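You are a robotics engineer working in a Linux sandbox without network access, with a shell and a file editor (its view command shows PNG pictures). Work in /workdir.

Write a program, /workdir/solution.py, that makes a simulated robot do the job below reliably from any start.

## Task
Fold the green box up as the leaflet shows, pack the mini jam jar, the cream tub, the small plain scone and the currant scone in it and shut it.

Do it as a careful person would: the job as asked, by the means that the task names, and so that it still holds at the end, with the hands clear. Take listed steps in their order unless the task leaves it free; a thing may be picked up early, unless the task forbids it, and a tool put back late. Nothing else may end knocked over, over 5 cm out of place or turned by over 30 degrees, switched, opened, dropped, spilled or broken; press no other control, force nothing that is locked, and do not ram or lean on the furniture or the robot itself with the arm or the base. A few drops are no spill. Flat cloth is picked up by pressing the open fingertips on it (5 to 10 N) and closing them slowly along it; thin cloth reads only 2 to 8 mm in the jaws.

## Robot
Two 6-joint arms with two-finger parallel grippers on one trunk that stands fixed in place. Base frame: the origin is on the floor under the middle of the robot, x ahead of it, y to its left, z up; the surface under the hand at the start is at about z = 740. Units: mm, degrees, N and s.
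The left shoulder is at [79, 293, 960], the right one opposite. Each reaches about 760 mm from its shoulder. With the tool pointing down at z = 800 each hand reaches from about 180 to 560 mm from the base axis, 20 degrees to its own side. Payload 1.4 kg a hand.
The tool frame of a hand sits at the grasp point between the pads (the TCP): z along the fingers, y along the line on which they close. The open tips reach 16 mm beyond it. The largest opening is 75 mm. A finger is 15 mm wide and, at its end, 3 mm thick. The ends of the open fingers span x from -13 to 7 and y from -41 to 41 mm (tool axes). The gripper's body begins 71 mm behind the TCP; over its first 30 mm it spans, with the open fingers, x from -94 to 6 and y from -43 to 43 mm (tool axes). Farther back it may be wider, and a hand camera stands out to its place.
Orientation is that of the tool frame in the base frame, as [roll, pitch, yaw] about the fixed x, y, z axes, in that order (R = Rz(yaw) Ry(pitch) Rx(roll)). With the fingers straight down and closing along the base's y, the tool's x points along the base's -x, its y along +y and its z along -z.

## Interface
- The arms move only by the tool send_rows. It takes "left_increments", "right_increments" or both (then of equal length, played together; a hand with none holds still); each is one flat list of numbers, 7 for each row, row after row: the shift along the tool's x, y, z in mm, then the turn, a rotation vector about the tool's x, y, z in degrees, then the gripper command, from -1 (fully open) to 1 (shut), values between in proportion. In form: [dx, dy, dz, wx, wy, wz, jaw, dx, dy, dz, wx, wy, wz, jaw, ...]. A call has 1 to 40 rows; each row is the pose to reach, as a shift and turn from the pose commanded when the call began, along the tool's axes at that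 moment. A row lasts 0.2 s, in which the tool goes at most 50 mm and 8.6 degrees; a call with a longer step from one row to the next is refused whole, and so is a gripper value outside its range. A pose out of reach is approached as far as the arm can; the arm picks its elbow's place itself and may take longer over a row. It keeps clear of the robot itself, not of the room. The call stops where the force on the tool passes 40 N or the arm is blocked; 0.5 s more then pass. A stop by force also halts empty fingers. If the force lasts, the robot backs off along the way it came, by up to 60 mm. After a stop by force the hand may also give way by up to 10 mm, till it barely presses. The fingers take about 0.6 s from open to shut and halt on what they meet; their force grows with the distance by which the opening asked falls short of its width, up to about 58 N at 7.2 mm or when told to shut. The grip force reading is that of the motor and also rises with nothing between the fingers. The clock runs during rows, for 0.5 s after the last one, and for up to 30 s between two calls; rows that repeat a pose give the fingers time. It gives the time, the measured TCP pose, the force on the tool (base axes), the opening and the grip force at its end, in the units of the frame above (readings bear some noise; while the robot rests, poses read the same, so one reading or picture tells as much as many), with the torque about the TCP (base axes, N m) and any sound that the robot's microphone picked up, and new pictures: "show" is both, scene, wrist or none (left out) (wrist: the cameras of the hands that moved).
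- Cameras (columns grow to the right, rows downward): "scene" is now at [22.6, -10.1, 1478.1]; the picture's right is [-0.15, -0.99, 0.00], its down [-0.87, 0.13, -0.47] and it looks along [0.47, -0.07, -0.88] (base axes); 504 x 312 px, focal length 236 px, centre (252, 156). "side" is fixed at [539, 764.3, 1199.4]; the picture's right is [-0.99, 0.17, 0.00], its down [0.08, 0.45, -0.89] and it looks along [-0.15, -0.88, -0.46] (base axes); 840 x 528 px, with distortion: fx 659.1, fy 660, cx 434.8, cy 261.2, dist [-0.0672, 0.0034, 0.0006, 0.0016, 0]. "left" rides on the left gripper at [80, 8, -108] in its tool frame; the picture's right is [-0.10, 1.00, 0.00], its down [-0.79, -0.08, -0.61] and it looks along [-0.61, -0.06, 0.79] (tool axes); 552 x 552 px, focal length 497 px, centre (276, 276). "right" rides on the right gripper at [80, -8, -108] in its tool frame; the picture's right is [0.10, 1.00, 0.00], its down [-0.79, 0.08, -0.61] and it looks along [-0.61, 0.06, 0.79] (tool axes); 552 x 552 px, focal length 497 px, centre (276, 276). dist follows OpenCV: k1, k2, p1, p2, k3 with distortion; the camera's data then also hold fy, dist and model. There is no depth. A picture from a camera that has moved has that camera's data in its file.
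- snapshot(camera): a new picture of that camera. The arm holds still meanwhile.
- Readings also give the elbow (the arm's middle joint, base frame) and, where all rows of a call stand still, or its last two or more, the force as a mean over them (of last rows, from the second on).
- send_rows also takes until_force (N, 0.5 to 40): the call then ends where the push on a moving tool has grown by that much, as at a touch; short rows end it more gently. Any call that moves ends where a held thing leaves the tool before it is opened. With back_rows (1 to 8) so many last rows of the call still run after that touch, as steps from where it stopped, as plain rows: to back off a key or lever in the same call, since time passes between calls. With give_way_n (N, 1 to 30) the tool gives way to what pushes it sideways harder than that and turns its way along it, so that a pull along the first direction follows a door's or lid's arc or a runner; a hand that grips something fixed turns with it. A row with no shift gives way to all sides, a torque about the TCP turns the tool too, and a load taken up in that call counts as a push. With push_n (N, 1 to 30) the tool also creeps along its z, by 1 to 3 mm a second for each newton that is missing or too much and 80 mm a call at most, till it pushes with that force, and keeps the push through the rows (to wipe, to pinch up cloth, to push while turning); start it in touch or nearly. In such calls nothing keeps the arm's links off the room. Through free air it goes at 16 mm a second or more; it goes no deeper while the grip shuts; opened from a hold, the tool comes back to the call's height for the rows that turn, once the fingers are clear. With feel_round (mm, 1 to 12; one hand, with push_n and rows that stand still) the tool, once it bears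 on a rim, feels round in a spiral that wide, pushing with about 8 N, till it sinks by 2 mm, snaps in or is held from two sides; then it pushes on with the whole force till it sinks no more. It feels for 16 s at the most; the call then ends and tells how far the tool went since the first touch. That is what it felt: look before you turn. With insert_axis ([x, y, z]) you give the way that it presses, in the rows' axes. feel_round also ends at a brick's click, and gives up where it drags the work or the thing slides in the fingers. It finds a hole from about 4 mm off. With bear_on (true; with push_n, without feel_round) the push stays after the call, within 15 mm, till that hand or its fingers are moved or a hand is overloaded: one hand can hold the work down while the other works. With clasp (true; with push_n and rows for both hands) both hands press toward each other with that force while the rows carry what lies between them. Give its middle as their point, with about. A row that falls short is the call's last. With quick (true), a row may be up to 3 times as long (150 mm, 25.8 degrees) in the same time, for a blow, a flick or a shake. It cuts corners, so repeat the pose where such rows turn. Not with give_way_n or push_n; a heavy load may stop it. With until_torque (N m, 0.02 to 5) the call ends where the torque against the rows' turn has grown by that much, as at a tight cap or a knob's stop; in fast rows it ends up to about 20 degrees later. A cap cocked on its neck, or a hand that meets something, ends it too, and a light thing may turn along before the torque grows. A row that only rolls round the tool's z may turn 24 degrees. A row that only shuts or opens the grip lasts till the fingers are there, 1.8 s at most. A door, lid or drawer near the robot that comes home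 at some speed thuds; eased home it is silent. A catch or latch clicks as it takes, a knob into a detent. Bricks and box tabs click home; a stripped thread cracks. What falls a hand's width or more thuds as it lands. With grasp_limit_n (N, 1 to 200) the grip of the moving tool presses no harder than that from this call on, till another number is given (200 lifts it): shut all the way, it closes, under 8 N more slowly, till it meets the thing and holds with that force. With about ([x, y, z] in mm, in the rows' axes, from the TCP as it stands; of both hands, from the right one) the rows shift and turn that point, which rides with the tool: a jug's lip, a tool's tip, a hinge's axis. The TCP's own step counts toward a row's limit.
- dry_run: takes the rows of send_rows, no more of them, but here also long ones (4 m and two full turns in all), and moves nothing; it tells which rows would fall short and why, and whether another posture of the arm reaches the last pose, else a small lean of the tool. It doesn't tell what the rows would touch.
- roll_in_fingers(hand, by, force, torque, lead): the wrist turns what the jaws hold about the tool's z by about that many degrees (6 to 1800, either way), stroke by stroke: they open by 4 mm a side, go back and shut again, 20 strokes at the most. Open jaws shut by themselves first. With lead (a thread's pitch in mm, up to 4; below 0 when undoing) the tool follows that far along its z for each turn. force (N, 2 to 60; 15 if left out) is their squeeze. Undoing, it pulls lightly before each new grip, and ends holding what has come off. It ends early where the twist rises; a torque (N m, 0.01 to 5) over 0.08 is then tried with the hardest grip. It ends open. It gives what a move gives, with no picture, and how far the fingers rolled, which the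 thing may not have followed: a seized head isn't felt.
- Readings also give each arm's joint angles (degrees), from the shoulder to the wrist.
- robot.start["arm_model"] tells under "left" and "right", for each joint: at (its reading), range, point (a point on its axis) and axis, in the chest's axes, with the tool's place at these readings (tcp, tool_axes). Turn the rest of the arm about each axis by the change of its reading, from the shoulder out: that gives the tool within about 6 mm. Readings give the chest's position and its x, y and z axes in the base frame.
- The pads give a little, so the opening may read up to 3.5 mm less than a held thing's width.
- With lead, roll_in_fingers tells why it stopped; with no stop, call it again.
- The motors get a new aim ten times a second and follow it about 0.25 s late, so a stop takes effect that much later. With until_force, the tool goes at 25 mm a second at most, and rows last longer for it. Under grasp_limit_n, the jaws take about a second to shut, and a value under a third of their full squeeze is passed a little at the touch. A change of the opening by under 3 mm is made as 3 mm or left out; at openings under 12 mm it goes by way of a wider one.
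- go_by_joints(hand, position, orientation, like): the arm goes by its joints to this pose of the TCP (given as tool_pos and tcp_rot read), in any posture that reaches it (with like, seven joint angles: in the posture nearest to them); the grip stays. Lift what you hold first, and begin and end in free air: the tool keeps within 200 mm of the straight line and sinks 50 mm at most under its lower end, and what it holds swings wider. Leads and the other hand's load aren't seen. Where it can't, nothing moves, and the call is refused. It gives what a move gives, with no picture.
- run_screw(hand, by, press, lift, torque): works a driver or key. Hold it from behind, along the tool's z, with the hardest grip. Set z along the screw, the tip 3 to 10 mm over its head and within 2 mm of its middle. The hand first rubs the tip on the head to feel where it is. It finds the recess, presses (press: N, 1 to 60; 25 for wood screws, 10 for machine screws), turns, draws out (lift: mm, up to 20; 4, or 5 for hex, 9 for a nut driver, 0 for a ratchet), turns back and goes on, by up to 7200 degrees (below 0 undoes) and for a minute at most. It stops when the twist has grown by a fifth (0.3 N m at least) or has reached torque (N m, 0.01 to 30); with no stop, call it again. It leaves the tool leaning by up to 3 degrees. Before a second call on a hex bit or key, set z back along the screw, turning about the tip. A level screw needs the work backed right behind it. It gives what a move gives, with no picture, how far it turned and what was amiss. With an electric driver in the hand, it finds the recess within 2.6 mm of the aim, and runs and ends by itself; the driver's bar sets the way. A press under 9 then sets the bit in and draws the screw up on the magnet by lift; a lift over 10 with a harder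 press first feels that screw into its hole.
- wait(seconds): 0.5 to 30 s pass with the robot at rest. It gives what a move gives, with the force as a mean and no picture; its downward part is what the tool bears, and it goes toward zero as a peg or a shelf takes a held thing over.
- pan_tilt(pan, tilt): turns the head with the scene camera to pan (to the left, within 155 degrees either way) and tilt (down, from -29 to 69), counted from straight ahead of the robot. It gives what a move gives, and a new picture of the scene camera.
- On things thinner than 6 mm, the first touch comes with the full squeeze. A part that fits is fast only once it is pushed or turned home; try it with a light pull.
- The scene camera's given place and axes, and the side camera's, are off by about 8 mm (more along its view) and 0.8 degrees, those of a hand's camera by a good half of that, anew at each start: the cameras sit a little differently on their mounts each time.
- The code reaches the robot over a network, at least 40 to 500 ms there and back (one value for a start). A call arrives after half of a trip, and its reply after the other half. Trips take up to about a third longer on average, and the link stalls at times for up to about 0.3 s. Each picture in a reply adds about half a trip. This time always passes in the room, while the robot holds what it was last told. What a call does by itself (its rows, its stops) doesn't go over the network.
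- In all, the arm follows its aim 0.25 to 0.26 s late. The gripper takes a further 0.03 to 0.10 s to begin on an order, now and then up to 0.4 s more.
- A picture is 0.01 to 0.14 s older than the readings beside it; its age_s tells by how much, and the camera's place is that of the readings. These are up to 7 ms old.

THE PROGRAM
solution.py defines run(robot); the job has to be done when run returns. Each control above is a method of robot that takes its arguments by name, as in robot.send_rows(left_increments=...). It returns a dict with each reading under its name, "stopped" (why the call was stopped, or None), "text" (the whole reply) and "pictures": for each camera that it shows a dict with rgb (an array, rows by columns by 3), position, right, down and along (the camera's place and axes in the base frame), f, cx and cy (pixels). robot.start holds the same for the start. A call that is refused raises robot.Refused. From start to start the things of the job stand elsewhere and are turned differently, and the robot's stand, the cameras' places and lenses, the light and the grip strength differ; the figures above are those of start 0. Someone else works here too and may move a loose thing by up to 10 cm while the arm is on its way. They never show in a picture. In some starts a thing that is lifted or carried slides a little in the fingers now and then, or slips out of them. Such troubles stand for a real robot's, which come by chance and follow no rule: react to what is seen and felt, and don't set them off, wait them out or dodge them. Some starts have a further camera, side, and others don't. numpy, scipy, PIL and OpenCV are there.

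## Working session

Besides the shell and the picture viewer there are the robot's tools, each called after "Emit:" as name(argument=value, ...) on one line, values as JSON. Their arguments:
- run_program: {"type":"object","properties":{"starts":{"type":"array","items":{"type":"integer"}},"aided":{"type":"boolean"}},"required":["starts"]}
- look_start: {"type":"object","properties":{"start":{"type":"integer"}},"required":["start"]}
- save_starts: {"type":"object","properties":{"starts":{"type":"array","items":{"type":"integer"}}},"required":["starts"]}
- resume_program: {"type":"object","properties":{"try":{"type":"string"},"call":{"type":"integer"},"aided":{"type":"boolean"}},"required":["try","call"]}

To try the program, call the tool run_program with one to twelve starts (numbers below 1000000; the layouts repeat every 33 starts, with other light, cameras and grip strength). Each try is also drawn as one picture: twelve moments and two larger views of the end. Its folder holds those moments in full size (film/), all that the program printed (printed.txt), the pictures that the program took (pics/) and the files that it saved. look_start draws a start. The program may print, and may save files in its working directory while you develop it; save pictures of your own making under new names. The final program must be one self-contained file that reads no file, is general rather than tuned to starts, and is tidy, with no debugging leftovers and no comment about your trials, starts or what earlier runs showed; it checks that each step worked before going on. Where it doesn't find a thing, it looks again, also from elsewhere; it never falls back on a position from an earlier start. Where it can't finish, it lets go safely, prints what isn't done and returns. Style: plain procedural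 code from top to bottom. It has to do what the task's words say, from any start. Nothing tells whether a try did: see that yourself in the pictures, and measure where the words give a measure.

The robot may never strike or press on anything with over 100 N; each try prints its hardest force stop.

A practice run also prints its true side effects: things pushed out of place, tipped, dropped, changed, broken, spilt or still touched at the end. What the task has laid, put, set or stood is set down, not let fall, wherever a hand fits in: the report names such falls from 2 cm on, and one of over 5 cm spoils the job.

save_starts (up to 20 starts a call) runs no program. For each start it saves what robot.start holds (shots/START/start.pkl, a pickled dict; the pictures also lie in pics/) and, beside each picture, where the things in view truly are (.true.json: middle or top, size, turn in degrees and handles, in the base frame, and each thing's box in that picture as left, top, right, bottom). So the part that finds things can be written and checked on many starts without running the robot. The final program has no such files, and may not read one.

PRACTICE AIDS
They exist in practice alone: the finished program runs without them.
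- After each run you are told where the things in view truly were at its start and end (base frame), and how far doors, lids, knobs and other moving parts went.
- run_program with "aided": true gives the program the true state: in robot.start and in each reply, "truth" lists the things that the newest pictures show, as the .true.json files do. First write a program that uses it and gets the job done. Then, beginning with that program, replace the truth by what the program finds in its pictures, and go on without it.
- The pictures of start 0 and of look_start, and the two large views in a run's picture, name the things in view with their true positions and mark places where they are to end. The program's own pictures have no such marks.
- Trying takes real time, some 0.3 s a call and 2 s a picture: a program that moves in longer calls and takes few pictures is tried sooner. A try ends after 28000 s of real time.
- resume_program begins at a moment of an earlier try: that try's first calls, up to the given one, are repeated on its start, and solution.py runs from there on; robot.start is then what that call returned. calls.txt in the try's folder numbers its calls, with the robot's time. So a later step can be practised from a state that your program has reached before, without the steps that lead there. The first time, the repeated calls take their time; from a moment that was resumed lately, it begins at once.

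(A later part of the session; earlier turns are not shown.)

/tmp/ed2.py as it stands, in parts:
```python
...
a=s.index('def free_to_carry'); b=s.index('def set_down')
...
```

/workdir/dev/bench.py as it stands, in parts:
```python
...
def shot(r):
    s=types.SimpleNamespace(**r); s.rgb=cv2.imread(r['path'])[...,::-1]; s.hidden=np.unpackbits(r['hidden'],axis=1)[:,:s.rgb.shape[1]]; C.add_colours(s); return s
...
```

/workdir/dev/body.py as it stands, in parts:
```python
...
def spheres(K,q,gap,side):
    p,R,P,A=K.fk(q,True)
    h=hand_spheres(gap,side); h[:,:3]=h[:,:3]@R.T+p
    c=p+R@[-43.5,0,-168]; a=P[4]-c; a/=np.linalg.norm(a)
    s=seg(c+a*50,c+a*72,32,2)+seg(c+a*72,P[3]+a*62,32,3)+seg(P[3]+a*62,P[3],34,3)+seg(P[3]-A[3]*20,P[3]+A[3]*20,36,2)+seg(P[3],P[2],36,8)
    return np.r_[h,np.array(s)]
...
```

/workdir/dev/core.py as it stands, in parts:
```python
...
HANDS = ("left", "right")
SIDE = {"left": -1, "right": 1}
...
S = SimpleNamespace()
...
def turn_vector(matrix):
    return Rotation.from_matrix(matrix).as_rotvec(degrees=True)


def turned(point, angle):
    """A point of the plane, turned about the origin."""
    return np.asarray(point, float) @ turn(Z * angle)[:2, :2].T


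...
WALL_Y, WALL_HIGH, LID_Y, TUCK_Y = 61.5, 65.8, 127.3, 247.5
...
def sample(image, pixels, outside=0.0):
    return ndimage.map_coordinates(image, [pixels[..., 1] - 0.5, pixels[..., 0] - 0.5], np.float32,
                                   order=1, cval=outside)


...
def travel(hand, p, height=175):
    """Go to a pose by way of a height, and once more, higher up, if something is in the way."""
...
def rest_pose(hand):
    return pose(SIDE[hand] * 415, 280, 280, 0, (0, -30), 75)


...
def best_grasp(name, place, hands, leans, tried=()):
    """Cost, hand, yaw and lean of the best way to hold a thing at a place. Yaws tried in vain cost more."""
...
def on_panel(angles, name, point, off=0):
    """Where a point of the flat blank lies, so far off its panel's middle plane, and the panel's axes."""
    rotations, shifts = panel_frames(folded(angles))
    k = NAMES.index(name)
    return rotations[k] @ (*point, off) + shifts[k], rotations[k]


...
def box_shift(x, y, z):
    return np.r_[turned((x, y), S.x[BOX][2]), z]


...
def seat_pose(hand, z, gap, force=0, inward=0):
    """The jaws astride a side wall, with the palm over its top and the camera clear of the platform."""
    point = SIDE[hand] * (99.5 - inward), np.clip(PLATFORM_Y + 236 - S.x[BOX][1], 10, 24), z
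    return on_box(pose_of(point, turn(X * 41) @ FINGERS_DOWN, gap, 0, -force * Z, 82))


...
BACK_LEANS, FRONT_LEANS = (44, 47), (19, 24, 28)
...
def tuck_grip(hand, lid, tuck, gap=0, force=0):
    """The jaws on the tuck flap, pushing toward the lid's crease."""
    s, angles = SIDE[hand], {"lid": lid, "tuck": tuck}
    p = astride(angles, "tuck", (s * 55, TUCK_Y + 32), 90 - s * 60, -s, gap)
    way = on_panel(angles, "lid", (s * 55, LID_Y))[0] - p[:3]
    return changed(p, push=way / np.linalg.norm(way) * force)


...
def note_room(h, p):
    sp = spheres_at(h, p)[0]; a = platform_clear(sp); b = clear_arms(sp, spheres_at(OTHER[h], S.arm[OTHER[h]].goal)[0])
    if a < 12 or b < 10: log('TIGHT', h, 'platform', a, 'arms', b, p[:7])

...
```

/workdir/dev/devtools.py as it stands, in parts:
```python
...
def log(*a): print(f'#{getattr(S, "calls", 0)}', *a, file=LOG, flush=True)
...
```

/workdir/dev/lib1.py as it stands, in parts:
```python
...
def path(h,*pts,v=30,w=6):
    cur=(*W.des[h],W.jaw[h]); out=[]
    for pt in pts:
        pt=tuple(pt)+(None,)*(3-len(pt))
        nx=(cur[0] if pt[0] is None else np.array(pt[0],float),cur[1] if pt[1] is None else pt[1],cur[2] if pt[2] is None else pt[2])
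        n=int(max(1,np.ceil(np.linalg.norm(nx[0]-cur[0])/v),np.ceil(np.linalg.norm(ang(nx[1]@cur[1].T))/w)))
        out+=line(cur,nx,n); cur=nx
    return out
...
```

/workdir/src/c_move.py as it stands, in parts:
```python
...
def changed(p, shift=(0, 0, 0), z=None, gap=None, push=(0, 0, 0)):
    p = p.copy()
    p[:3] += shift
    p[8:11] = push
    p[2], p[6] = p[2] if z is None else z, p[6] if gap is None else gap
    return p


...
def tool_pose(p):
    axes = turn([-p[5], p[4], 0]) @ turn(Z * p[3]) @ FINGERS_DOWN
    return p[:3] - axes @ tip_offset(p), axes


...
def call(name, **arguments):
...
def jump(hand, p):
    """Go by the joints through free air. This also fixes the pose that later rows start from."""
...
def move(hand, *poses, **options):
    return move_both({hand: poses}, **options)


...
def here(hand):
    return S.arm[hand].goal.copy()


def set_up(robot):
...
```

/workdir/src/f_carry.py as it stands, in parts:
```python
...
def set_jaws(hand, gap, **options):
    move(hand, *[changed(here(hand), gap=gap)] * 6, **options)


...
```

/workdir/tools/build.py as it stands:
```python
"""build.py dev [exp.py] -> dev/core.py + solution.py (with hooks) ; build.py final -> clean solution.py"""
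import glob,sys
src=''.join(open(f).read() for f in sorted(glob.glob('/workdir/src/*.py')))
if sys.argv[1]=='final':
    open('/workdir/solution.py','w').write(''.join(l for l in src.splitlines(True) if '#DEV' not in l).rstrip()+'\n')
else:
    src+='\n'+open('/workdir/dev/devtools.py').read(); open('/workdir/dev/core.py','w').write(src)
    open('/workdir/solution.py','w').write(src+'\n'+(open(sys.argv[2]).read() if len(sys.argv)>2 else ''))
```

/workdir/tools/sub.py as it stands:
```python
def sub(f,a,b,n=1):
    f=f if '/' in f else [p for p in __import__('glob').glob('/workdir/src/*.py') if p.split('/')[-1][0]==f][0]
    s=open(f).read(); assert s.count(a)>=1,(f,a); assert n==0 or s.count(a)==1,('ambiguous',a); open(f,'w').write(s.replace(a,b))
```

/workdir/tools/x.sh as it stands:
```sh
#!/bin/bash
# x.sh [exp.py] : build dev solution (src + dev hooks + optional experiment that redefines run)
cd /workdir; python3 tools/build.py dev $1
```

Emit:
resume_program(try="120_start2129", call=387)

```text
start 2129: the program ran to its end; ended at 902 s after 6 calls; force stops 0; side effects: tea fruit is still touched; picture: runs/122_start2129/film.png
truly, at the start (base frame, mm): green box middle [363.0, 78.0, 741.0], turned -107.0 degrees; mini jam jar middle [515.0, -260.0, 761.0], turned 152.0 degrees; green box inside top [367.0, 77.0, 743.0], turned -107.0 degrees; cream tub middle [320.0, -291.0, 757.0], turned 165.0 degrees; small plain scone middle [488.0, 379.0, 758.0], turned -37.0 degrees; currant scone middle [559.0, 293.0, 758.0], turned 16.0 degrees; striped candy cane middle [299.0, 484.0, 786.0], turned -90.0 degrees; pointed fir biscuit middle [349.0, 522.0, 791.0], turned -90.0 degrees; gingerbread fence middle [299.0, 568.0, 770.0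], turned -90.0 degrees; flat-topped fir biscuit middle [349.0, 618.0, 785.0], turned -90.0 degrees; gingerbread side wall middle [399.0, 601.0, 784.0], turned -90.0 degrees; red door biscuit middle [299.0, 651.0, 777.0], turned -90.0 degrees; gingerbread chimney middle [399.0, 487.0, 784.0], turned -90.0 degrees; gingerbread roof panel middle [449.0, 570.0, 798.0], turned -90.0 degrees; slotted biscuit stand middle [399.0, 570.0, 751.0], turned -90.0 degrees; doorway gable middle [499.0, 570.0, 815.0], turned -90.0 degrees
truly, at the end (base frame, mm): green box middle [389.0, 5.0, 741.0], turned -90.0 degrees; mini jam jar middle [411.0, -14.0, 764.0], turned 147.0 degrees; green box inside top [393.0, 5.0, 743.0], turned -90.0 degrees; cream tub middle [413.0, 46.0, 760.0], turned -174.0 degrees; small plain scone middle [365.0, -38.0, 761.0], turned -50.0 degrees; currant scone middle [635.0, 306.0, 780.0], turned 15.0 degrees; green box left lid wing middle [451.0, 121.0, 868.0], turned to 0.0 degrees (shut 90.0, open 0.0); green box left back ear middle [423.0, 104.0, 773.0], turned to 89.6 degrees (shut 90.0, open 0.0); gingerbread chimney middle [399.0, 487.0, 784.0], turned -90.0 degrees; doorway gable middle [499.0, 570.0, 815.0], turned -90.0 degrees; green box left outer wall middle [389.0, 108.0, 775.0], turned to 89.6 degrees (shut 90.0, open 0.0); green box left wall top middle [389.0, 105.0, 808.0], turned to 82.0 degrees (shut 90.0, open 0.0); green box left inner wall middle [389.0, 101.0, 776.0], turned to 97.3 degrees (shut 90.0, open 0.0); gingerbread roof panel middle [449.0, 570.0, 798.0], turned -90.0 degrees; green box left front ear middle [355.0, 105.0, 774.0], turned to 89.5 degrees (shut 90.0, open 0.0); green box back wall middle [450.0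, 4.0, 775.0], turned to 90.1 degrees (shut 90.0, open 0.0)
truly, parts that move: green box right wall top turns from 90 (shut) to 0 (open) degrees: 0 at the start, 0 to 98.6 on the way, 81.8 at the end; green box right front ear turns from 90 (shut) to 0 (open) degrees: -0 at the start, -71.7 to 172 on the way, 89.5 at the end; green box right outer wall turns from 90 (shut) to 0 (open) degrees: 0 at the start, 0 to 90.4 on the way, 89.6 at the end; green box right inner wall turns from 90 (shut) to 0 (open) degrees: 0 at the start, 0 to 109.9 on the way, 97.5 at the end; green box right back ear turns from 90 (shut) to 0 (open) degrees: 0 at the start, 0 to 172 on the way, 89.6 at the end; green box front wall turns from 90 (shut) to 0 (open) degrees: 0 at the start, 0 to 159.3 on the way, 89.3 at the end; green box left front ear turns from 90 (shut) to 0 (open) degrees: -0 at the start, -71.7 to 172 on the way, 89.5 at the end; green box back wall turns from 90 (shut) to 0 (open) degrees: -0 at the start, -0 to 90.9 on the way, 90.1 at the end
0 893.7 [(45.0, 1.2), (75.0, 0.1)]
1 895.0 [(41.5, 3.6), (75.0, 0.1)]
2 896.4 [(41.5, 3.5), (75.0, 0.1)]
3 897.7 [(41.5, 2.8), (75.0, 0.0)]
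4 899.1 [(41.5, 3.1), (75.0, 0.1)]
5 900.4 [(41.5, 3.4), (75.0, 0.1)]
```

```bash
cd /workdir && cat > /tmp/ed3.py <<'EOF'
import sys; sys.path.insert(0,'tools')
from sub import sub
sub('f','''    """Whether a thing is in the jaws. Those that feel next to nothing shut a little farther to find out."""
    for _ in range(2):
        if here(hand)[6] > 0 and S.reply[hand + "_grasp_force"] < 1.2:
            log("feel", S.reply[hand + "_finger_gap"], S.reply[hand + "_grasp_force"])  #DEV
            set_jaws(hand, S.reply[hand + "_finger_gap"] - 3.2)
    return S.reply[hand + "_grasp_force"] >= 1.2 and 30 < S.reply[hand + "_finger_gap"] < 66
''','''    """Whether a thing is in the jaws. If they feel next to nothing, they are read again at rest, and then
    shut a little farther to find out."""
    for attempt in range(4):
        gap, force = S.reply[hand + "_finger_gap"], S.reply[hand + "_grasp_force"]
        if force >= 1.2 or gap < 33 or attempt == 3:
            break
        log("feel", gap, force)  #DEV
        if attempt == 0:
            call("wait", seconds=0.5)
        else:
            set_jaws(hand, gap - 3.2)
    return force >= 1.2 and 33 <= gap < 66
''')
sub('c','''    if "left_tool_pos" in reply:
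        S.reply = reply
''','''    S.heard += reply.get("heard") or ""
    if "left_tool_pos" in reply:
        S.reply = reply
''')
sub('c','S.things, S.packed, S.held = {}, [], None','S.things, S.packed, S.held, S.heard = {}, [], None, ""')
sub('g','''    move(hand, seat_pose(hand, 32, 38, inward=14), seat_pose(hand, 17, 36, inward=12), step=12)
''','''    S.heard = ""
    move(hand, seat_pose(hand, 32, 38, inward=14), seat_pose(hand, 17, 36, inward=12), step=12)
''')
sub('g','''        heard = ""
        for force''','''        for force''')
sub('g','''            heard += S.reply.get("heard") or ""
            if "click" in heard:
                break''','''            if S.heard.count("click") > 1:
                break''')
sub('g','''        if "click" in heard:
            for part''','''        if "click" in S.heard:
            for part''')
EOF
python3 /tmp/ed3.py; grep -n "def holds" -A16 src/f_carry.py; grep -n "heard" src/*.py; grep -n "def restore" -A14 dev/devtools.py
```

```text
246:def holds(hand):
247-    """Whether a thing is in the jaws. If they feel next to nothing, they are read again at rest, and then
248-    shut a little farther to find out."""
249-    for attempt in range(4):
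250-        gap, force = S.reply[hand + "_finger_gap"], S.reply[hand + "_grasp_force"]
251-        if force >= 1.2 or gap < 33 or attempt == 3:
252-            break
253-        log("feel", gap, force)  #DEV
254-        if attempt == 0:
255-            call("wait", seconds=0.5)
256-        else:
257-            set_jaws(hand, gap - 3.2)
258-    return force >= 1.2 and 33 <= gap < 66
259-
260-
261-def bring(hand, *poses, step=22):
262-    """Take the held thing through poses. Returns whether it is still in the jaws."""
src/c_move.py:104:    S.heard += reply.get("heard") or ""
src/c_move.py:260:    S.things, S.packed, S.held, S.heard = {}, [], None, ""
src/g_fold.py:437:    S.heard = ""
src/g_fold.py:446:            if S.heard.count("click") > 1:
src/g_fold.py:450:        if "click" in S.heard:
32:def restore(robot, path):
33-    S.packed, S.held = [], None
34-    S.__dict__.update(pickle.load(open(path, 'rb'))); S.robot, S.reply = robot, robot.start
35-    if len(S.x) < SIZE: S.x = np.insert(S.x, 73, 0); S.cov = np.insert(np.insert(S.cov, 73, 0, 0), 73, 0, 1)
36-    for a in S.arm.values(): a.goal = np.r_[a.goal, np.zeros(12 - len(a.goal))]
37-def fold_state(**angles):
38-    x = S.x.copy()
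39-    for k, v in angles.items():
40-        for n in CREASE:
41-            if n == k.replace('_', ' ') or n.endswith(' ' + k.replace('_', ' ')) and k not in ('front', 'back'): x[CREASE[n]] = v
42-    return x
43-_G = np.array([(a, b, 0) for a in np.arange(-240, 241, 5.) for b in np.arange(-127, 310, 5.)]); _K = panel_at(_G); _G, _K = np.r_[_G[_K >= 0], EDGE_POINT], np.r_[_K[_K >= 0], EDGE_PANEL]
44-def panel_cloud(x):
45-    R, t = panel_frames(x); return np.einsum('nij,nj->ni', R[_K], _G) + t[_K]
46-def spheres_at(h, p):
```

```bash
cd /workdir && sed -i 's/    S.packed, S.held = \[\], None/    S.packed, S.held, S.heard = [], None, ""/' dev/devtools.py && cat > exp/e25.py <<'EOF'
def run(robot):
    set_up(robot)
    for hand in HANDS:
        jump(hand, rest_pose(hand))
    out = []
    for k in range(5):
        for hand in HANDS:
            set_jaws(hand, 75, grasp_limit_n=200)
            set_jaws(hand, 41.5, grasp_limit_n=3)
            row = [(S.reply[hand + "_finger_gap"], S.reply[hand + "_grasp_force"])]
            move(hand, changed(here(hand), (0, 0, 28 * (-1) ** k)), step=12)
            row.append((S.reply[hand + "_finger_gap"], S.reply[hand + "_grasp_force"]))
            call("wait", seconds=0.5)
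            row.append((S.reply[hand + "_finger_gap"], S.reply[hand + "_grasp_force"]))
            for _ in range(3):
                set_jaws(hand, S.reply[hand + "_finger_gap"] - 3.2)
                row.append((S.reply[hand + "_finger_gap"], S.reply[hand + "_grasp_force"]))
            out.append(row)
    out = np.array(out)
    print("gap", out[..., 0].min(0), out[..., 0].max(0), "force max", out[..., 1].max(0), "mean", out[..., 1].mean(0).round(2))
EOF
tools/x.sh exp/e25.py
```

```text
(no output)
```

Emit:
run_program(starts=[722,2129,664], aided=true)

```text
start 722: the program ran to its end; ended at 136 s after 72 calls; force stops 0; side effects: none; picture: runs/123_start722/film.png
truly, at the start (base frame, mm): green box middle [471.0, 192.0, 742.0], turned -47.0 degrees; mini jam jar middle [352.0, -271.0, 761.0], turned -131.0 degrees; green box inside top [474.0, 195.0, 744.0], turned -47.0 degrees; cream tub middle [219.0, 62.0, 757.0], turned 8.0 degrees; small plain scone middle [273.0, 431.0, 758.0], turned -168.0 degrees; currant scone middle [447.0, 449.0, 758.0], turned 175.0 degrees; green box left front ear middle [316.0, 222.0, 742.0], turned to -0.0 degrees (shut 90.0, open 0.0); green box left inner wall middle [329.0, 345.0, 742.0], turned to 0.1 degrees (shut 90.0, open 0.0); green box left wall top middle [353.0, 319.0, 742.0], turned to 0.1 degrees (shut 90.0, open 0.0); green box left outer wall middle [378.0, 292.0, 742.0], turned to 0.2 degrees (shut 90.0, open 0.0); green box front wall middle [402.0, 128.0, 743.0], turned to 0.0 degrees (shut 90.0, open 0.0); green box left back ear middle [453.0, 349.0, 742.0], turned to 0.2 degrees (shut 90.0, open 0.0); striped candy cane middle [299.0, 534.0, 786.0], turned -90.0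 degrees; green box right front ear middle [490.0, 35.0, 744.0], turned to 1.2 degrees (shut 90.0, open 0.0); gingerbread chimney middle [399.0, 537.0, 784.0], turned -90.0 degrees; pointed fir biscuit middle [349.0, 572.0, 791.0], turned -90.0 degrees
truly, at the end (base frame, mm): green box middle [471.0, 192.0, 742.0], turned -47.0 degrees; mini jam jar middle [352.0, -271.0, 761.0], turned -131.0 degrees; green box inside top [474.0, 195.0, 744.0], turned -47.0 degrees; cream tub middle [219.0, 62.0, 757.0], turned 8.0 degrees; small plain scone middle [273.0, 431.0, 758.0], turned -168.0 degrees; currant scone middle [447.0, 449.0, 758.0], turned 175.0 degrees; striped candy cane middle [299.0, 534.0, 786.0], turned -90.0 degrees; gingerbread chimney middle [399.0, 537.0, 784.0], turned -90.0 degrees; pointed fir biscuit middle [349.0, 572.0, 791.0], turned -90.0 degrees; green box left inner wall middle [329.0, 345.0, 742.0], turned to 0.1 degrees (shut 90.0, open 0.0); green box left wall top middle [353.0, 319.0, 742.0], turned to 0.1 degrees (shut 90.0, open 0.0); gingerbread fence middle [299.0, 618.0, 770.0], turned -90.0 degrees; green box left outer wall middle [378.0, 292.0, 742.0], turned to 0.2 degrees (shut 90.0, open 0.0); gingerbread roof panel middle [449.0, 620.0, 798.0], turned -90.0 degrees; green box left back ear middle [453.0, 349.0, 742.0], turned to 0.2 degrees (shut 90.0, open 0.0); gingerbread side wall middle [399.0, 651.0, 784.0], turned -90.0 degrees
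truly, parts that move: green box left front ear turns from 90 (shut) to 0 (open) degrees: -0 at the start, -0 to -0 on the way, -0 at the end; green box left inner wall turns from 90 (shut) to 0 (open) degrees: 0.1 at the start, 0.1 to 0.1 on the way, 0.1 at the end; green box left wall top turns from 90 (shut) to 0 (open) degrees: 0.1 at the start, 0.1 to 0.1 on the way, 0.1 at the end; green box left outer wall turns from 90 (shut) to 0 (open) degrees: 0.2 at the start, 0.2 to 0.2 on the way, 0.2 at the end; green box front wall turns from 90 (shut) to 0 (open) degrees: 0 at the start, 0 to 0 on the way, 0 at the end; green box left back ear turns from 90 (shut) to 0 (open) degrees: 0.2 at the start, 0.2 to 0.2 on the way, 0.2 at the end; green box right front ear turns from 90 (shut) to 0 (open) degrees: 1.2 at the start, 1.2 to 1.2 on the way, 1.2 at the end
gap [40.5 40.5 40.5 36.5 32.5 28.5] [42. 42. 42. 38. 34. 30.] force max [0.1 0.1 0.2 0.1 0.2 0.2] mean [0.  0.1 0.1 0.1 0.1 0.1]

start 2129: the program ran to its end; ended at 159 s after 72 calls; force stops 0; side effects: none; picture: runs/123_start2129/film.png
truly, at the start (base frame, mm): green box middle [363.0, 78.0, 741.0], turned -107.0 degrees; mini jam jar middle [515.0, -260.0, 761.0], turned 152.0 degrees; green box inside top [367.0, 77.0, 743.0], turned -107.0 degrees; cream tub middle [320.0, -291.0, 757.0], turned 165.0 degrees; small plain scone middle [488.0, 379.0, 758.0], turned -37.0 degrees; currant scone middle [559.0, 293.0, 758.0], turned 16.0 degrees; striped candy cane middle [299.0, 484.0, 786.0], turned -90.0 degrees; pointed fir biscuit middle [349.0, 522.0, 791.0], turned -90.0 degrees; gingerbread fence middle [299.0, 568.0, 770.0], turned -90.0 degrees; flat-topped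 fir biscuit middle [349.0, 618.0, 785.0], turned -90.0 degrees; gingerbread side wall middle [399.0, 601.0, 784.0], turned -90.0 degrees; red door biscuit middle [299.0, 651.0, 777.0], turned -90.0 degrees; gingerbread chimney middle [399.0, 487.0, 784.0], turned -90.0 degrees; gingerbread roof panel middle [449.0, 570.0, 798.0], turned -90.0 degrees; slotted biscuit stand middle [399.0, 570.0, 751.0], turned -90.0 degrees; doorway gable middle [499.0, 570.0, 815.0], turned -90.0 degrees
truly, at the end (base frame, mm): green box middle [363.0, 78.0, 741.0], turned -107.0 degrees; mini jam jar middle [515.0, -260.0, 761.0], turned 152.0 degrees; green box inside top [367.0, 77.0, 743.0], turned -107.0 degrees; cream tub middle [320.0, -291.0, 757.0], turned 165.0 degrees; small plain scone middle [488.0, 379.0, 758.0], turned -37.0 degrees; currant scone middle [559.0, 293.0, 758.0], turned 16.0 degrees; striped candy cane middle [299.0, 484.0, 786.0], turned -90.0 degrees; gingerbread chimney middle [399.0, 487.0, 784.0], turned -90.0 degrees; pointed fir biscuit middle [349.0, 522.0, 791.0], turned -90.0 degrees; gingerbread fence middle [299.0, 568.0, 770.0], turned -90.0 degrees; gingerbread roof panel middle [449.0, 570.0, 798.0], turned -90.0 degrees; gingerbread side wall middle [399.0, 601.0, 784.0], turned -90.0 degrees; flat-topped fir biscuit middle [349.0, 618.0, 785.0], turned -90.0 degrees; slotted biscuit stand middle [399.0, 570.0, 751.0], turned -90.0 degrees; green box left front ear middle [311.0, 227.0, 741.0], turned to -0.0 degrees (shut 90.0, open 0.0); red door biscuit middle [299.0, 651.0, 777.0], turned -90.0 degrees
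truly, parts that move: green box right wall top turns from 90 (shut) to 0 (open) degrees: 0 at the start, 0 to 0 on the way, 0 at the end; green box right front ear turns from 90 (shut) to 0 (open) degrees: -0 at the start, -0 to -0 on the way, -0 at the end; green box right outer wall turns from 90 (shut) to 0 (open) degrees: 0 at the start, 0 to 0 on the way, 0 at the end; green box right inner wall turns from 90 (shut) to 0 (open) degrees: 0 at the start, 0 to 0 on the way, 0 at the end; green box right back ear turns from 90 (shut) to 0 (open) degrees: 0 at the start, 0 to 0 on the way, 0 at the end; green box front wall turns from 90 (shut) to 0 (open) degrees: 0 at the start, 0 to 0 on the way, 0 at the end; green box left front ear turns from 90 (shut) to 0 (open) degrees: -0 at the start, -0 to -0 on the way, -0 at the end
gap [40.5 40.5 40.5 36.5 32.5 28.5] [42.1 42.1 42.1 38.1 35.1 31.1] force max [0.1 0.1 0.1 0.2 0.2 0.2] mean [0.1 0.1 0.  0.1 0.1 0.1]

start 664: the program ran to its end; ended at 146 s after 72 calls; force stops 0; side effects: none; picture: runs/123_start664/film.png
truly, at the start (base frame, mm): green box middle [445.0, 59.0, 741.0], turned -79.0 degrees; mini jam jar middle [374.0, -241.0, 761.0], turned 53.0 degrees; green box inside top [449.0, 60.0, 743.0], turned -79.0 degrees; cream tub middle [462.0, -248.0, 757.0], turned -144.0 degrees; small plain scone middle [606.0, 343.0, 758.0], turned 78.0 degrees; currant scone middle [445.0, 377.0, 758.0], turned -150.0 degrees; green box right front ear middle [377.0, -83.0, 741.0], turned to -0.0 degrees (shut 90.0, open 0.0); green box front wall middle [353.0, 42.0, 741.0], turned to 0.0 degrees (shut 90.0, open 0.0); green box right outer wall middle [470.0, -75.0, 741.0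], turned to 0.0 degrees (shut 90.0, open 0.0); green box right wall top middle [477.0, -111.0, 741.0], turned to 0.0 degrees (shut 90.0, open 0.0); green box right inner wall middle [484.0, -146.0, 741.0], turned to 0.0 degrees (shut 90.0, open 0.0); green box left front ear middle [330.0, 168.0, 741.0], turned to -0.0 degrees (shut 90.0, open 0.0); green box left inner wall middle [407.0, 264.0, 741.0], turned to 0.0 degrees (shut 90.0, open 0.0); green box left wall top middle [414.0, 229.0, 741.0], turned to 0.0 degrees (shut 90.0, open 0.0); green box left outer wall middle [420.0, 194.0, 741.0], turned to 0.0 degrees (shut 90.0, open 0.0); green box right back ear middle [560.0, -49.0, 741.0], turned to 0.0 degrees (shut 90.0, open 0.0)
truly, at the end (base frame, mm): green box middle [445.0, 59.0, 741.0], turned -79.0 degrees; mini jam jar middle [374.0, -241.0, 761.0], turned 53.0 degrees; green box inside top [449.0, 60.0, 743.0], turned -79.0 degrees; cream tub middle [462.0, -248.0, 757.0], turned -144.0 degrees; small plain scone middle [606.0, 343.0, 758.0], turned 78.0 degrees; currant scone middle [445.0, 377.0, 758.0], turned -150.0 degrees; striped candy cane middle [349.0, 534.0, 786.0], turned -90.0 degrees; pointed fir biscuit middle [399.0, 572.0, 791.0], turned -90.0 degrees; gingerbread chimney middle [449.0, 537.0, 784.0], turned -90.0 degrees; gingerbread fence middle [349.0, 618.0, 770.0], turned -90.0 degrees; green box left inner wall middle [407.0, 264.0, 741.0], turned to 0.0 degrees (shut 90.0, open 0.0); flat-topped fir biscuit middle [399.0, 668.0, 785.0], turned -90.0 degrees; green box left wall top middle [414.0, 229.0, 741.0], turned to 0.0 degrees (shut 90.0, open 0.0); gingerbread side wall middle [449.0, 651.0, 784.0], turned -90.0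 degrees; gingerbread roof panel middle [499.0, 620.0, 798.0], turned -90.0 degrees; red door biscuit middle [349.0, 701.0, 777.0], turned -90.0 degrees
truly, parts that move: green box right front ear turns from 90 (shut) to 0 (open) degrees: -0 at the start, -0 to -0 on the way, -0 at the end; green box front wall turns from 90 (shut) to 0 (open) degrees: 0 at the start, 0 to 0 on the way, 0 at the end; green box right outer wall turns from 90 (shut) to 0 (open) degrees: 0 at the start, 0 to 0 on the way, 0 at the end; green box right wall top turns from 90 (shut) to 0 (open) degrees: 0 at the start, 0 to 0 on the way, 0 at the end; green box right inner wall turns from 90 (shut) to 0 (open) degrees: 0 at the start, 0 to 0 on the way, 0 at the end; green box left front ear turns from 90 (shut) to 0 (open) degrees: -0 at the start, -0 to -0 on the way, -0 at the end; green box left inner wall turns from 90 (shut) to 0 (open) degrees: 0 at the start, 0 to 0 on the way, 0 at the end; green box left wall top turns from 90 (shut) to 0 (open) degrees: 0 at the start, 0 to 0 on the way, 0 at the end
gap [40.3 40.3 40.3 36.4 32.4 28.4] [42.1 42.1 42.1 38.2 34.2 30.2] force max [0.2 0.2 0.2 0.2 0.2 0.1] mean [0.  0.1 0.1 0.1 0.1 0. ]
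```

```bash
cd /workdir && sed -i 's/if force >= 1.2 or gap < 33/if force >= 1 or gap < 33/; s/return force >= 1.2 and 33/return force >= 1 and 33/' src/f_carry.py && cat > tools/lint.py <<'EOF'
import ast,re,sys
src=open('/workdir/solution.py').read(); tree=ast.parse(src)
for i,l in enumerate(src.split('\n'),1):
    if len(l)>120: print('long',i,len(l),l.strip()[:60])
    if l.rstrip()!=l: print('trail',i)
loads={n.id for n in ast.walk(tree) if isinstance(n,ast.Name) and isinstance(n.ctx,ast.Load)}
top=set()
for n in tree.body:
    if isinstance(n,(ast.FunctionDef,ast.ClassDef)): top.add(n.name)
    elif isinstance(n,(ast.Import,ast.ImportFrom)): top|={a.asname or a.name for a in n.names}
    else: top|={m.id for m in ast.walk(n) if isinstance(m,ast.Name) and isinstance(m.ctx,ast.Store)}
print('unused top',sorted(top-loads-{'run'}))
import builtins
alls={n.id for n in ast.walk(tree) if isinstance(n,ast.Name) and isinstance(n.ctx,ast.Store)}|{a.arg for n in ast.walk(tree) if isinstance(n,ast.arguments) for a in n.args+n.kwonlyargs+[x for x in (n.vararg,n.kwarg) if x]}|{n.name for n in ast.walk(tree) if isinstance(n,(ast.FunctionDef,ast.ExceptHandler))}
print('undefined',sorted(loads-alls-top-set(dir(builtins))))
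for f in ast.walk(tree):
    if isinstance(f,ast.FunctionDef):
        st={n.id for n in ast.walk(f) if isinstance(n,ast.Name) and isinstance(n.ctx,ast.Store)}|{a.arg for a in f.args.args+f.args.kwonlyargs}
        ld={n.id for n in ast.walk(f) if isinstance(n,ast.Name) and isinstance(n.ctx,ast.Load)}
        u=st-ld-{'_'}
        if u: print('unused in',f.name,u)
        sh=st&top
        if sh: print('shadows in',f.name,sh)
at=lambda c:{n.attr for n in ast.walk(tree) if isinstance(n,ast.Attribute) and isinstance(n.value,ast.Name) and n.value.id=='S' and isinstance(n.ctx,c)}
print('S attrs only stored',at(ast.Store)-at(ast.Load),'only loaded',at(ast.Load)-at(ast.Store))
print('lines',src.count('\n'),'triple blank',len(re.findall(r'\n\n\n\n',src)))
EOF
python3 tools/build.py final; python3 tools/lint.py; cat src/d_see.py
```

```text
long 1962 121 costs = {name: [best_grasp(name, S.things[name], HANDS, row)
long 2050 126 move(hand, *[at(a, np.interp(a - start, (0, 35, 70, 190), (0
long 2067 122 move("left", *[tuck_grip("left", lid, tuck, 0, 5) for lid, t
long 2095 130 move(hand, changed(at(lid + 5, tuck, short=15), box_shift(0,
long 2098 127 move(hand, at(22, 100, 1), at(17, 62), at(17, 55, short=15),
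unused top ['WALL_HIGH']
undefined []
shadows in mirrored {'x', 'y'}
shadows in whole {'x', 'y'}
shadows in make_panels {'name', 'x'}
shadows in make_blank_map {'k', 'name'}
shadows in make_edges {'k', 'name'}
shadows in panel_frames {'name', 'x'}
shadows in carries {'child', 'name'}
shadows in crease {'name'}
shadows in expect_crease {'name'}
shadows in arm_errors {'x'}
shadows in body_spheres {'y'}
shadows in pose {'x', 'y'}
shadows in on_box {'x', 'y'}
shadows in call {'name'}
shadows in plan_rows {'here'}
shadows in move_both {'k'}
shadows in given_camera {'k'}
shadows in robot_mask {'x', 'y'}
shadows in add_colours {'x', 'y'}
shadows in edge_slopes {'name', 'k', 'x'}
shadows in find_borders {'k', 'line'}
shadows in fit_box {'x'}
shadows in plan_view {'k'}
shadows in find_blank {'square'}
shadows in calibrate {'x', 'y'}
shadows in spot_all {'name'}
shadows in find_things {'name', 'x', 'y'}
shadows in spot_closely {'name'}
shadows in still_there {'name'}
unused in crowding {'radii'}
shadows in crowding {'name'}
shadows in best_grasp {'name'}
shadows in grip {'name'}
shadows in pick {'name'}
shadows in laden_crowding {'name'}
shadows in carry {'name'}
shadows in set_down {'name'}
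shadows in choose_sites {'x', 'y'}
shadows in next_stage {'x', 'y'}
shadows in in_the_way {'x', 'y'}
shadows in parking_place {'k', 'name'}
shadows in park {'name'}
shadows in clear_site {'name'}
shadows in drag {'k'}
shadows in folded {'x', 'name'}
shadows in on_panel {'k', 'name'}
shadows in touch {'name'}
shadows in astride {'name'}
shadows in box_shift {'x', 'y'}
shadows in agreement {'name', 'k', 'x'}
shadows in scan {'x'}
shadows in align {'k', 'name'}
shadows in draw_up_ear {'name', 'x'}
shadows in fold_back_ear {'name'}
shadows in ear_grip {'y'}
shadows in fold_front_wall {'x', 'y'}
shadows in fold_front_ear {'name'}
shadows in flap_pose {'y'}
shadows in pack_next {'name'}
shadows in filled {'x', 'y'}
shadows in pack {'name'}
shadows in fold_wing {'name'}
shadows in cage_pose {'name', 'y'}
shadows in enter_tuck {'k'}
unused in lift_lid {'axes'}
shadows in withdraw {'name'}
shadows in run {'name'}
shadows in at {'x', 'y'}
unused in at {'axes'}
S attrs only stored set() only loaded set()
lines 2227 triple blank 0
# ---------------------------------------------------------------- seeing the box

def given_camera(picture):
    view = Rotation.from_matrix(np.array([picture[k] for k in ("right", "down", "along")]).T)
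    return TABLE_AXES @ (np.array(picture["position"]) - TABLE_ORIGIN), TABLE_AXES @ view.as_matrix()


def project(shot, points):
    local = (points - shot.eye) @ shot.view
    return local[..., :2] / np.maximum(local[..., 2:], 1) * shot.f + shot.centre


def rays(shot, pixels):
    flat = (np.asarray(pixels, float) - shot.centre) / shot.f
    return np.concatenate([flat, np.ones_like(flat[..., :1])], -1) @ shot.view.T


def sample(image, pixels, outside=0.0):
    return ndimage.map_coordinates(image, [pixels[..., 1] - 0.5, pixels[..., 0] - 0.5], np.float32,
                                   order=1, cval=outside)


def aim_camera(shot):
    """Set a picture's camera by the estimate, and how its place and turn depend on the estimate."""
    slope = np.zeros((6, SIZE))
    if shot.camera == "scene":
        shot.eye, shot.view = shot.given[0] + S.x[HEAD][:3], turn(S.x[HEAD][3:]) @ shot.given[1]
        slope[:, HEAD] = np.eye(6)
    else:
        errors, (offset, view) = arm_errors(shot.camera), S.arm[shot.camera].mount
        place, axes, points, joint_axes, frames = chain(shot.camera, shot.joints, errors)
        shot.eye, shot.view = place + axes @ (offset + errors[26:29]), axes @ turn(errors[29:]) @ view
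        turns = np.r_[joint_axes, [X, Y]]
        shifts = np.radians(np.cross(turns, shot.eye - np.r_[points, points[:1], points[:1]]))
        own = slope[:, ARM[shot.camera]:ARM[shot.camera] + 32]
        own[:, [0, 1, 2, 3, 4, 5, 24, 25]] = np.c_[shifts, turns].T
        own[:3, 6:24] = np.hstack([np.eye(3), *frames[:5]])
        own[:3, 26:29] = own[3:, 29:] = axes
    shot.slope = slope


def cover(shot, mask, spheres):
    depths = (spheres[:, :3] - shot.eye) @ shot.view[:, 2]
    for centre, radius, depth in zip(project(shot, spheres[:, :3]), spheres[:, 3], depths):
        if depth > radius and abs(centre).max() < 3000:
            stretch = np.sqrt(1 + np.sum(((centre - shot.centre) / shot.f) ** 2))
            cv2.circle(mask, np.int32(centre).tolist(), int(radius * shot.f / depth * stretch), 1, -1)


def robot_mask(shot):
    """Where the robot's own parts hide the table in a picture."""
    mask = np.zeros(shot.rgb.shape[:2], np.uint8)
    for hand in HANDS:
        gap = S.reply[hand + "_finger_gap"]
        if hand != shot.camera:
            cover(shot, mask, body_spheres(hand, link_angles(hand), gap) + (0, 0, 0, 6))
            continue
        place, axes = true_pose(hand)
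        parts = [[(8, y, z) for y in (-47, 47) for z in (-64, -80)] + [(-94, -47, -64), (-94, 47, -64)]]
        for s in (-1, 1):
            parts.append([(x, s * (gap / 2 + y), z) for x, thick, z in
                          ((8, 3, 16), (-5, 3, 16), (8, 25, -50), (8, 25, -66), (-94, 25, -50))
                          for y in (0, thick)])
        for part in parts:
            hull = cv2.convexHull(np.int32(project(shot, place + np.array(part) @ axes.T)))
            cv2.fillConvexPoly(mask, hull, 1)
            cv2.polylines(mask, [hull], True, 1, 14 if S.arm[hand].mounted else 50)
    return mask


def steady_picture(camera):
    """A picture taken once the arm has stopped swinging, which takes longer when it is stretched out."""
    if camera != "scene" and read_joints(camera)[2] < 65:
        call("wait", seconds=1.2)
    for _ in range(6):
        picture = call("snapshot", camera=camera)["pictures"][camera]
        if camera == "scene":
            break
        place, axes = read_pose(camera)
        if np.linalg.norm(place + axes @ S.arm[camera].mount[0] - given_camera(picture)[0]) < 1.8:
            break
        log("unsteady", np.linalg.norm(place + axes @ S.arm[camera].mount[0] - given_camera(picture)[0]))  #DEV
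        call("wait", seconds=0.8)
    return picture


def add_colours(shot):
    """How green a picture is, less the camera's colour cast, which shows on the table's wood."""
    shot.smooth = cv2.GaussianBlur(shot.rgb.astype(np.float32), (0, 0), 0.7) + 4
    red, green, blue = shot.smooth.transpose(2, 0, 1)
    pixels = project(shot, np.array([(x, y, 0) for x in range(-400, 400, 8) for y in range(200, 560, 8)]))
    wood = sample(np.log(red / green), pixels)[sample(shot.hidden, pixels, 1) == 0]
    wood = wood[(wood > 0.1) & (wood < 0.5)]
    if len(wood) > 40:
        red = red * np.exp(np.clip(0.23 - np.median(wood), -0.18, 0.02))
    shot.green = np.log(green / np.maximum(red, 0.9 * blue))
    shot.contrast = (green - red) / cv2.GaussianBlur(green, (0, 0), 8)


def take(camera, picture=None):
    """A new picture with its camera, its greenness and what hides parts of it."""
    picture = picture or steady_picture(camera)
    shot = SimpleNamespace(camera=camera, rgb=np.asarray(picture["rgb"]), f=picture["f"],
                           centre=np.array([picture["cx"], picture["cy"]]), given=given_camera(picture),
                           joints=None if camera == "scene" else link_angles(camera))
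    aim_camera(shot)
    shot.hidden = robot_mask(shot)
    add_colours(shot)
    return shot


def cast(eye, directions, frames):
    """How many lengths of each direction it is from the eye to each panel's nearer face."""
    rotations, shifts = frames
    starts = np.einsum("ki,kij->kj", eye - shifts, rotations)[:, None]
    ways = directions @ rotations
    reach = (np.sign(starts[..., 2]) * CARD / 2 - starts[..., 2]) / (ways[..., 2] + 1e-9)
    hit = panel_at(starts + ways * reach[..., None]) == np.arange(len(NAMES))[:, None]
    return np.where(hit & (reach > 0), reach, np.inf)


def visible_edges(shot, frames):
    """The edge points that should show as a border of green: panels, points, pixels, normals."""
    rotations, shifts = frames[0][EDGE_PANEL], frames[1][EDGE_PANEL]
    middle = np.einsum("nij,nj->ni", rotations, EDGE_POINT) + shifts
    outward = np.einsum("nij,nj->ni", rotations, EDGE_NORMAL)
    face = rotations[:, :, 2] * np.sign(np.sum((shot.eye - middle) * rotations[:, :, 2], 1))[:, None]
    points = middle + face * CARD / 2
    pixels = project(shot, points)
    along = project(shot, points + np.cross(face, outward)) - pixels
    normals = along[:, ::-1] * (1, -1) / (np.linalg.norm(along, axis=1)[:, None] + 1e-9)
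    spread = np.sum((project(shot, points + outward) - pixels) * normals, 1)
    normals *= np.sign(spread)[:, None]
    cut_width = np.sum((project(shot, points - face * CARD) - pixels) * normals, 1)
    depth = (points - shot.eye) @ shot.view[:, 2]
    keep = (depth > 30) & (abs(spread) * depth > 0.15 * shot.f) & (sample(shot.hidden, pixels, 1) == 0)
    keep = np.flatnonzero(keep)
    open_view = cast(shot.eye, rays(shot, pixels[keep]), frames).min(0) > depth[keep] - 5
    beyond = cast(shot.eye, rays(shot, pixels[keep] + 1.5 * normals[keep]), frames).min(0)
    keep = keep[open_view & (np.isinf(beyond) | (EDGE_CUT[keep] & (cut_width[keep] > 2.5)))]
    return EDGE_PANEL[keep], points[keep], pixels[keep], normals[keep]


def edge_slopes(shot, x, frames, panels, points, pixels, normals):
    """How far each edge point moves along its normal with the camera, the box and each crease."""
    depth = (points - shot.eye) @ shot.view[:, 2]
    pull = np.c_[normals, -np.sum(normals * (pixels - shot.centre), 1) / shot.f]
    pull = (pull * (shot.f / depth)[:, None]) @ shot.view.T
    columns = [-pull, -np.radians(np.cross(points - shot.eye, pull)), pull[:, :2],
               np.radians(np.cross(points - (*x[BOX][:2], 0), pull))[:, 2:]]
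    for k, name in enumerate(NAMES):
        _, point, axis, _ = PANELS[name]
        arm = points - (frames[0][k] @ (*point, 0) + frames[1][k])
        columns.append(np.radians(np.cross(arm, pull) @ (frames[0][k] @ axis)) * CARRIED[name][panels])
    return np.column_stack(columns)


def find_borders(shot, pixels, normals, ranges):
    """How far along its normal from each pixel green ends; nan where it does not within range."""
    steps = np.arange(-int(ranges.max()) - 5, int(ranges.max()) + 6)
    line = pixels[:, None] + normals[:, None] * steps[:, None]
    green, contrast = sample(shot.green, line, np.nan), sample(shot.contrast, line, np.nan)
    inside = 2 if shot.camera == "scene" else 3
    fits = (green[:, 5 - inside:-5 - inside] > 0.13) & (np.minimum(green[:, 7:-3], green[:, 9:-1]) < 0.11)
    fits &= (sample(shot.hidden, line, 1)[:, 5:-5] == 0) & (abs(steps[5:-5]) <= ranges[:, None])
    drop = np.nan_to_num(contrast[:, 4:-6] - contrast[:, 6:-4])
    best = (drop * fits * (1 - 0.4 * abs(steps[5:-5]) / ranges[:, None])).argmax(1)
    best, rows = np.clip(best, 1, drop.shape[1] - 2), np.arange(len(pixels))
    before, peak, after = (drop[rows, best + k] for k in (-1, 0, 1))
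    fine = np.clip((before - after) / np.minimum(2 * (before - 2 * peak + after), -1e-6), -0.5, 0.5)
    return np.where(fits[rows, best] & (peak > 0.04), steps[5:-5][best] + fine, np.nan)


def fit_box(shot):
    """Correct the whole estimate by the box's edges in a picture. Returns whether the picture fits."""
    link = np.r_[shot.slope, np.eye(SIZE)[BOX.start:]]
    jitter = np.zeros(len(link))
    jitter[:6] = [0.2] * 3 + [0.03] * 3 if shot.camera == "scene" else [0.6] * 3 + [0.15] * 3
    prior = link @ S.cov @ link.T + np.diag(jitter ** 2)
    eye, view, change, unit = shot.eye, shot.view, np.zeros(len(link)), np.eye(len(link))
    for share in (2.5, 2, 1.5, 1, 0.7, 0.45, 0.3, 0.15, 0.07, 0, 0):
        x = np.r_[S.x[:BOX.start], S.x[BOX.start:] + change[6:]]
        shot.eye, shot.view = eye + change[:3], turn(change[3:6]) @ view
        frames = panel_frames(x)
        panels, points, pixels, normals = visible_edges(shot, frames)
        if len(panels) < 15:
            break
        slopes = edge_slopes(shot, x, frames, panels, points, pixels, normals)
        ranges = np.minimum(share * np.sqrt(np.sum(slopes @ prior * slopes, 1)), 40 * share) + 4
        offsets = find_borders(shot, pixels, normals, ranges)
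        found = np.isfinite(offsets)
        slopes, ranges, target = slopes[found], ranges[found], offsets[found] + slopes[found] @ change
        for _ in range(4):
            miss = target - slopes @ change
            weights = 1 / (1 + (4 * miss / ranges) ** 2) / (ranges / 2.5) ** 2
            information = slopes.T @ (slopes * weights[:, None])
            pull = np.linalg.solve(unit + information @ prior, slopes.T @ (weights * target))
            change = prior @ pull
    met = abs(offsets) < 2.5 if len(panels) >= 15 else np.zeros(0, bool)
    show_fit(shot, pixels, met, change, prior)  #DEV
    if met.sum() < max(15, 0.55 * len(met)):
        aim_camera(shot)
        return False
    gain = S.cov @ link.T
    S.x = S.x + gain @ pull
    S.cov = S.cov - gain @ np.linalg.solve(unit + information @ prior, information) @ gain.T
    S.cov = (S.cov + S.cov.T) / 2
    return True


def find_fingertip(shot, column, row):
    """The pixel of the fingertip that is to be near a pixel, told by the finger's own hue; or None."""
    hue = np.log(shot.smooth[..., ::2] / shot.smooth[..., 1:2])
    root = column + (50 if column > shot.centre[0] else -50)
    own = np.median(hue[row + 120:row + 150, root - 15:root + 15], (0, 1))
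    unlike = np.linalg.norm(hue[row - 50:row + 90, column - 60:column + 60] - own, axis=2)
    labels = ndimage.label(ndimage.binary_opening(unlike < np.median(unlike[:60]) / 2, np.ones((4, 4))))[0]
    finger = labels == np.bincount(labels[-1], minlength=2)[1:].argmax() + 1
    rows, columns = np.nonzero(finger)
    if len(rows) < 600 or not 5 < rows.min() < 100 or not 8 < finger[rows.min() + 8].sum() < 22:
        return None
    return column - 59.5 + columns[rows < rows.min() + 4].mean(), row - 50.3 + rows.min()


def fit_fingertips(shot):
    """Find where a hand's camera sits from its open fingertips, once two pictures agree on them."""
    arm, half = S.arm[shot.camera], S.reply[shot.camera + "_finger_gap"] / 2 + 1.2
    corners = np.array([(7.5, -half, 16), (7.5, half, 16)])

    def seen(errors):
        local = (corners - arm.mount[0] - errors[:3]) @ turn(errors[3:]) @ arm.mount[1]
        return local[:, :2] / local[:, 2:] * shot.f + shot.centre

    found = [find_fingertip(shot, *pixel) for pixel in seen(np.zeros(6)).astype(int)]
    if not all(found):
        return
    agreeing = [other for other in arm.sightings if abs(other - found).max() < 1.6]
    arm.sightings.append(np.array(found))
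    if not agreeing:
        return
    found, index = (agreeing[0] + found) / 2, np.arange(26, 32) + ARM[shot.camera]
    for _ in range(2):
        slope = np.array([(seen(S.x[index] + e) - seen(S.x[index])).ravel() for e in np.eye(6)]).T
        gain = S.cov[:, index] @ slope.T
        gain = gain @ np.linalg.inv(slope @ gain[index] + 1.5 * np.eye(4))
        S.x = S.x + gain @ (found - seen(S.x[index])).ravel()
        S.cov = S.cov - gain @ slope @ S.cov[index]
    log("fingertips", shot.camera, np.ravel(found), (found - seen(S.x[index])).ravel(), S.x[index])  #DEV
    arm.mounted = True
    aim_camera(shot)
    shot.hidden = robot_mask(shot)
```

```bash
cd /workdir && cat > /tmp/ed4.py <<'EOF'
import sys; sys.path.insert(0,'tools')
from sub import sub
sub('b','WALL_Y, WALL_HIGH, LID_Y, TUCK_Y = 61.5, 65.8, 127.3, 247.5','WALL_Y, LID_Y, TUCK_Y = 61.5, 127.3, 247.5')
sub('c','''    here, joints, way, rows = arm.goal, arm.joints, arm.way, []
    for number, there in enumerate(poses):
        (a, a_axes), (b, b_axes) = tool_pose(here), tool_pose(there)
        swing = np.linalg.norm(turn_vector(b_axes @ a_axes.T))
        length = np.linalg.norm(b - a) + 2.5 * np.linalg.norm(there[8:11] - here[8:11])
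        count = int(max(length / step, max(swing, abs(there[3] - here[3])) / spin)) + 1
''','''    joints, way, rows = arm.joints, arm.way, []
    for number, (start, end) in enumerate(zip([arm.goal, *poses], poses)):
        (a, a_axes), (b, b_axes) = tool_pose(start), tool_pose(end)
        swing = np.linalg.norm(turn_vector(b_axes @ a_axes.T))
        length = np.linalg.norm(b - a) + 2.5 * np.linalg.norm(end[8:11] - start[8:11])
        count = int(max(length / step, max(swing, abs(end[3] - start[3])) / spin)) + 1
''')
sub('c','p = here + (there - here) * share','p = start + (end - start) * share')
sub('c','''        here = there
        note_room(hand, there)  #DEV''','''        note_room(hand, end)  #DEV''')
sub('d','''    line = pixels[:, None] + normals[:, None] * steps[:, None]
    green, contrast = sample(shot.green, line, np.nan), sample(shot.contrast, line, np.nan)''','''    across = pixels[:, None] + normals[:, None] * steps[:, None]
    green, contrast = sample(shot.green, across, np.nan), sample(shot.contrast, across, np.nan)''')
sub('d','sample(shot.hidden, line, 1)','sample(shot.hidden, across, 1)')
sub('e','square, best = np.stack','patch, best = np.stack')
sub('e','turned(square, -yaw)','turned(patch, -yaw)')
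sub('f','centres, radii = spheres[:-7, :3], spheres[:-7, 3]','centres = spheres[:-7, :3]')
sub('h','''    costs = {name: [best_grasp(name, S.things[name], HANDS, row)[0] for row in (leans, FRONT_LEANS)] for name in waiting}
''','''    costs = {name: [best_grasp(name, S.things[name], HANDS, row)[0] for row in (leans, FRONT_LEANS)]
             for name in waiting}
''')
sub('h','''        move(hand, *[at(a, np.interp(a - start, (0, 35, 70, 190), (0, 1, 1.8, 2.6))) for a in np.arange(start + 20, 165, 20)],
             at(172, 2.6), at(172, 2.6), step=14)''','''        move(hand, *[at(a, np.interp(a - start, (0, 35, 70, 190), (0, 1, 1.8, 2.6)))
                     for a in np.arange(start + 20, 165, 20)], at(172, 2.6), at(172, 2.6), step=14)''')
sub('h','''    move("left", *[tuck_grip("left", lid, tuck, 0, 5) for lid, tuck in ((-3, 15), (-5, 45), (-6, 70), (-6, 86))], step=12)''',
'''    move("left", *[tuck_grip("left", lid, tuck, 0, 5) for lid, tuck in ((-3, 15), (-5, 45), (-6, 70), (-6, 86))],
         step=12)''')
sub('h','''    travel(hand, changed(at(lid + 5, tuck, short=15), box_shift(90, -60, -10)), 150)
    move(hand, changed(at(lid + 5, tuck, short=15), box_shift(0, -30, 0)), at(lid + 3, tuck, short=8), at(lid + 3, tuck), step=25)''',
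'''    before, after = at(lid + 5, tuck, short=15), at(17, 55, short=15)
    travel(hand, changed(before, box_shift(90, -60, -10)), 150)
    move(hand, changed(before, box_shift(0, -30, 0)), at(lid + 3, tuck, short=8), at(lid + 3, tuck), step=25)''')
sub('h','''at(17, 62), at(17, 55, short=15), changed(at(17, 55, short=15), box_shift(30, -45, 0)), step=15)''','''at(17, 62), after, changed(after, box_shift(30, -45, 0)), step=15)''')
sub('h','''        edge, axes = on_panel({"lid": lid}, "tuck", (SIDE[hand] * 30, 307.8))
''','''        edge = on_panel({"lid": lid}, "tuck", (SIDE[hand] * 30, 307.8))[0]
''')
EOF
python3 /tmp/ed4.py; sed -i "s/sh=st&top/sh=st\&{n.name for n in tree.body if isinstance(n,ast.FunctionDef)}/" tools/lint.py; python3 tools/build.py final; python3 tools/lint.py; grep -n WALL_HIGH dev/*.py tools/*.py | head -3; tools/x.sh; python3 dev/sim.py all 0 29 | grep -E "site|FAILED|Error" | cut -c1-200
```

```text
unused top []
undefined []
S attrs only stored set() only loaded set()
lines 2229 triple blank 0
dev/core.py:60:WALL_Y, WALL_HIGH, LID_Y, TUCK_Y = 61.5, 65.8, 127.3, 247.5
0 site [(30, 388, 0), (25, 388, 0), (25, 395, 0), (25, 400, 0), [27, 58]] drags 2 parks 4 rows 1940 calls 209 FAILED the left side wall does not lock fold_box/lock_sides/seat_side
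29 site [(-145, 378, 0), (-175, 388, 0), (-240, 385, -20), (-240, 395, 0), [59, 27]] drags 8 parks 4 rows 2651 calls 251 FAILED the left side wall does not lock fold_box/lock_sides/seat_side
```

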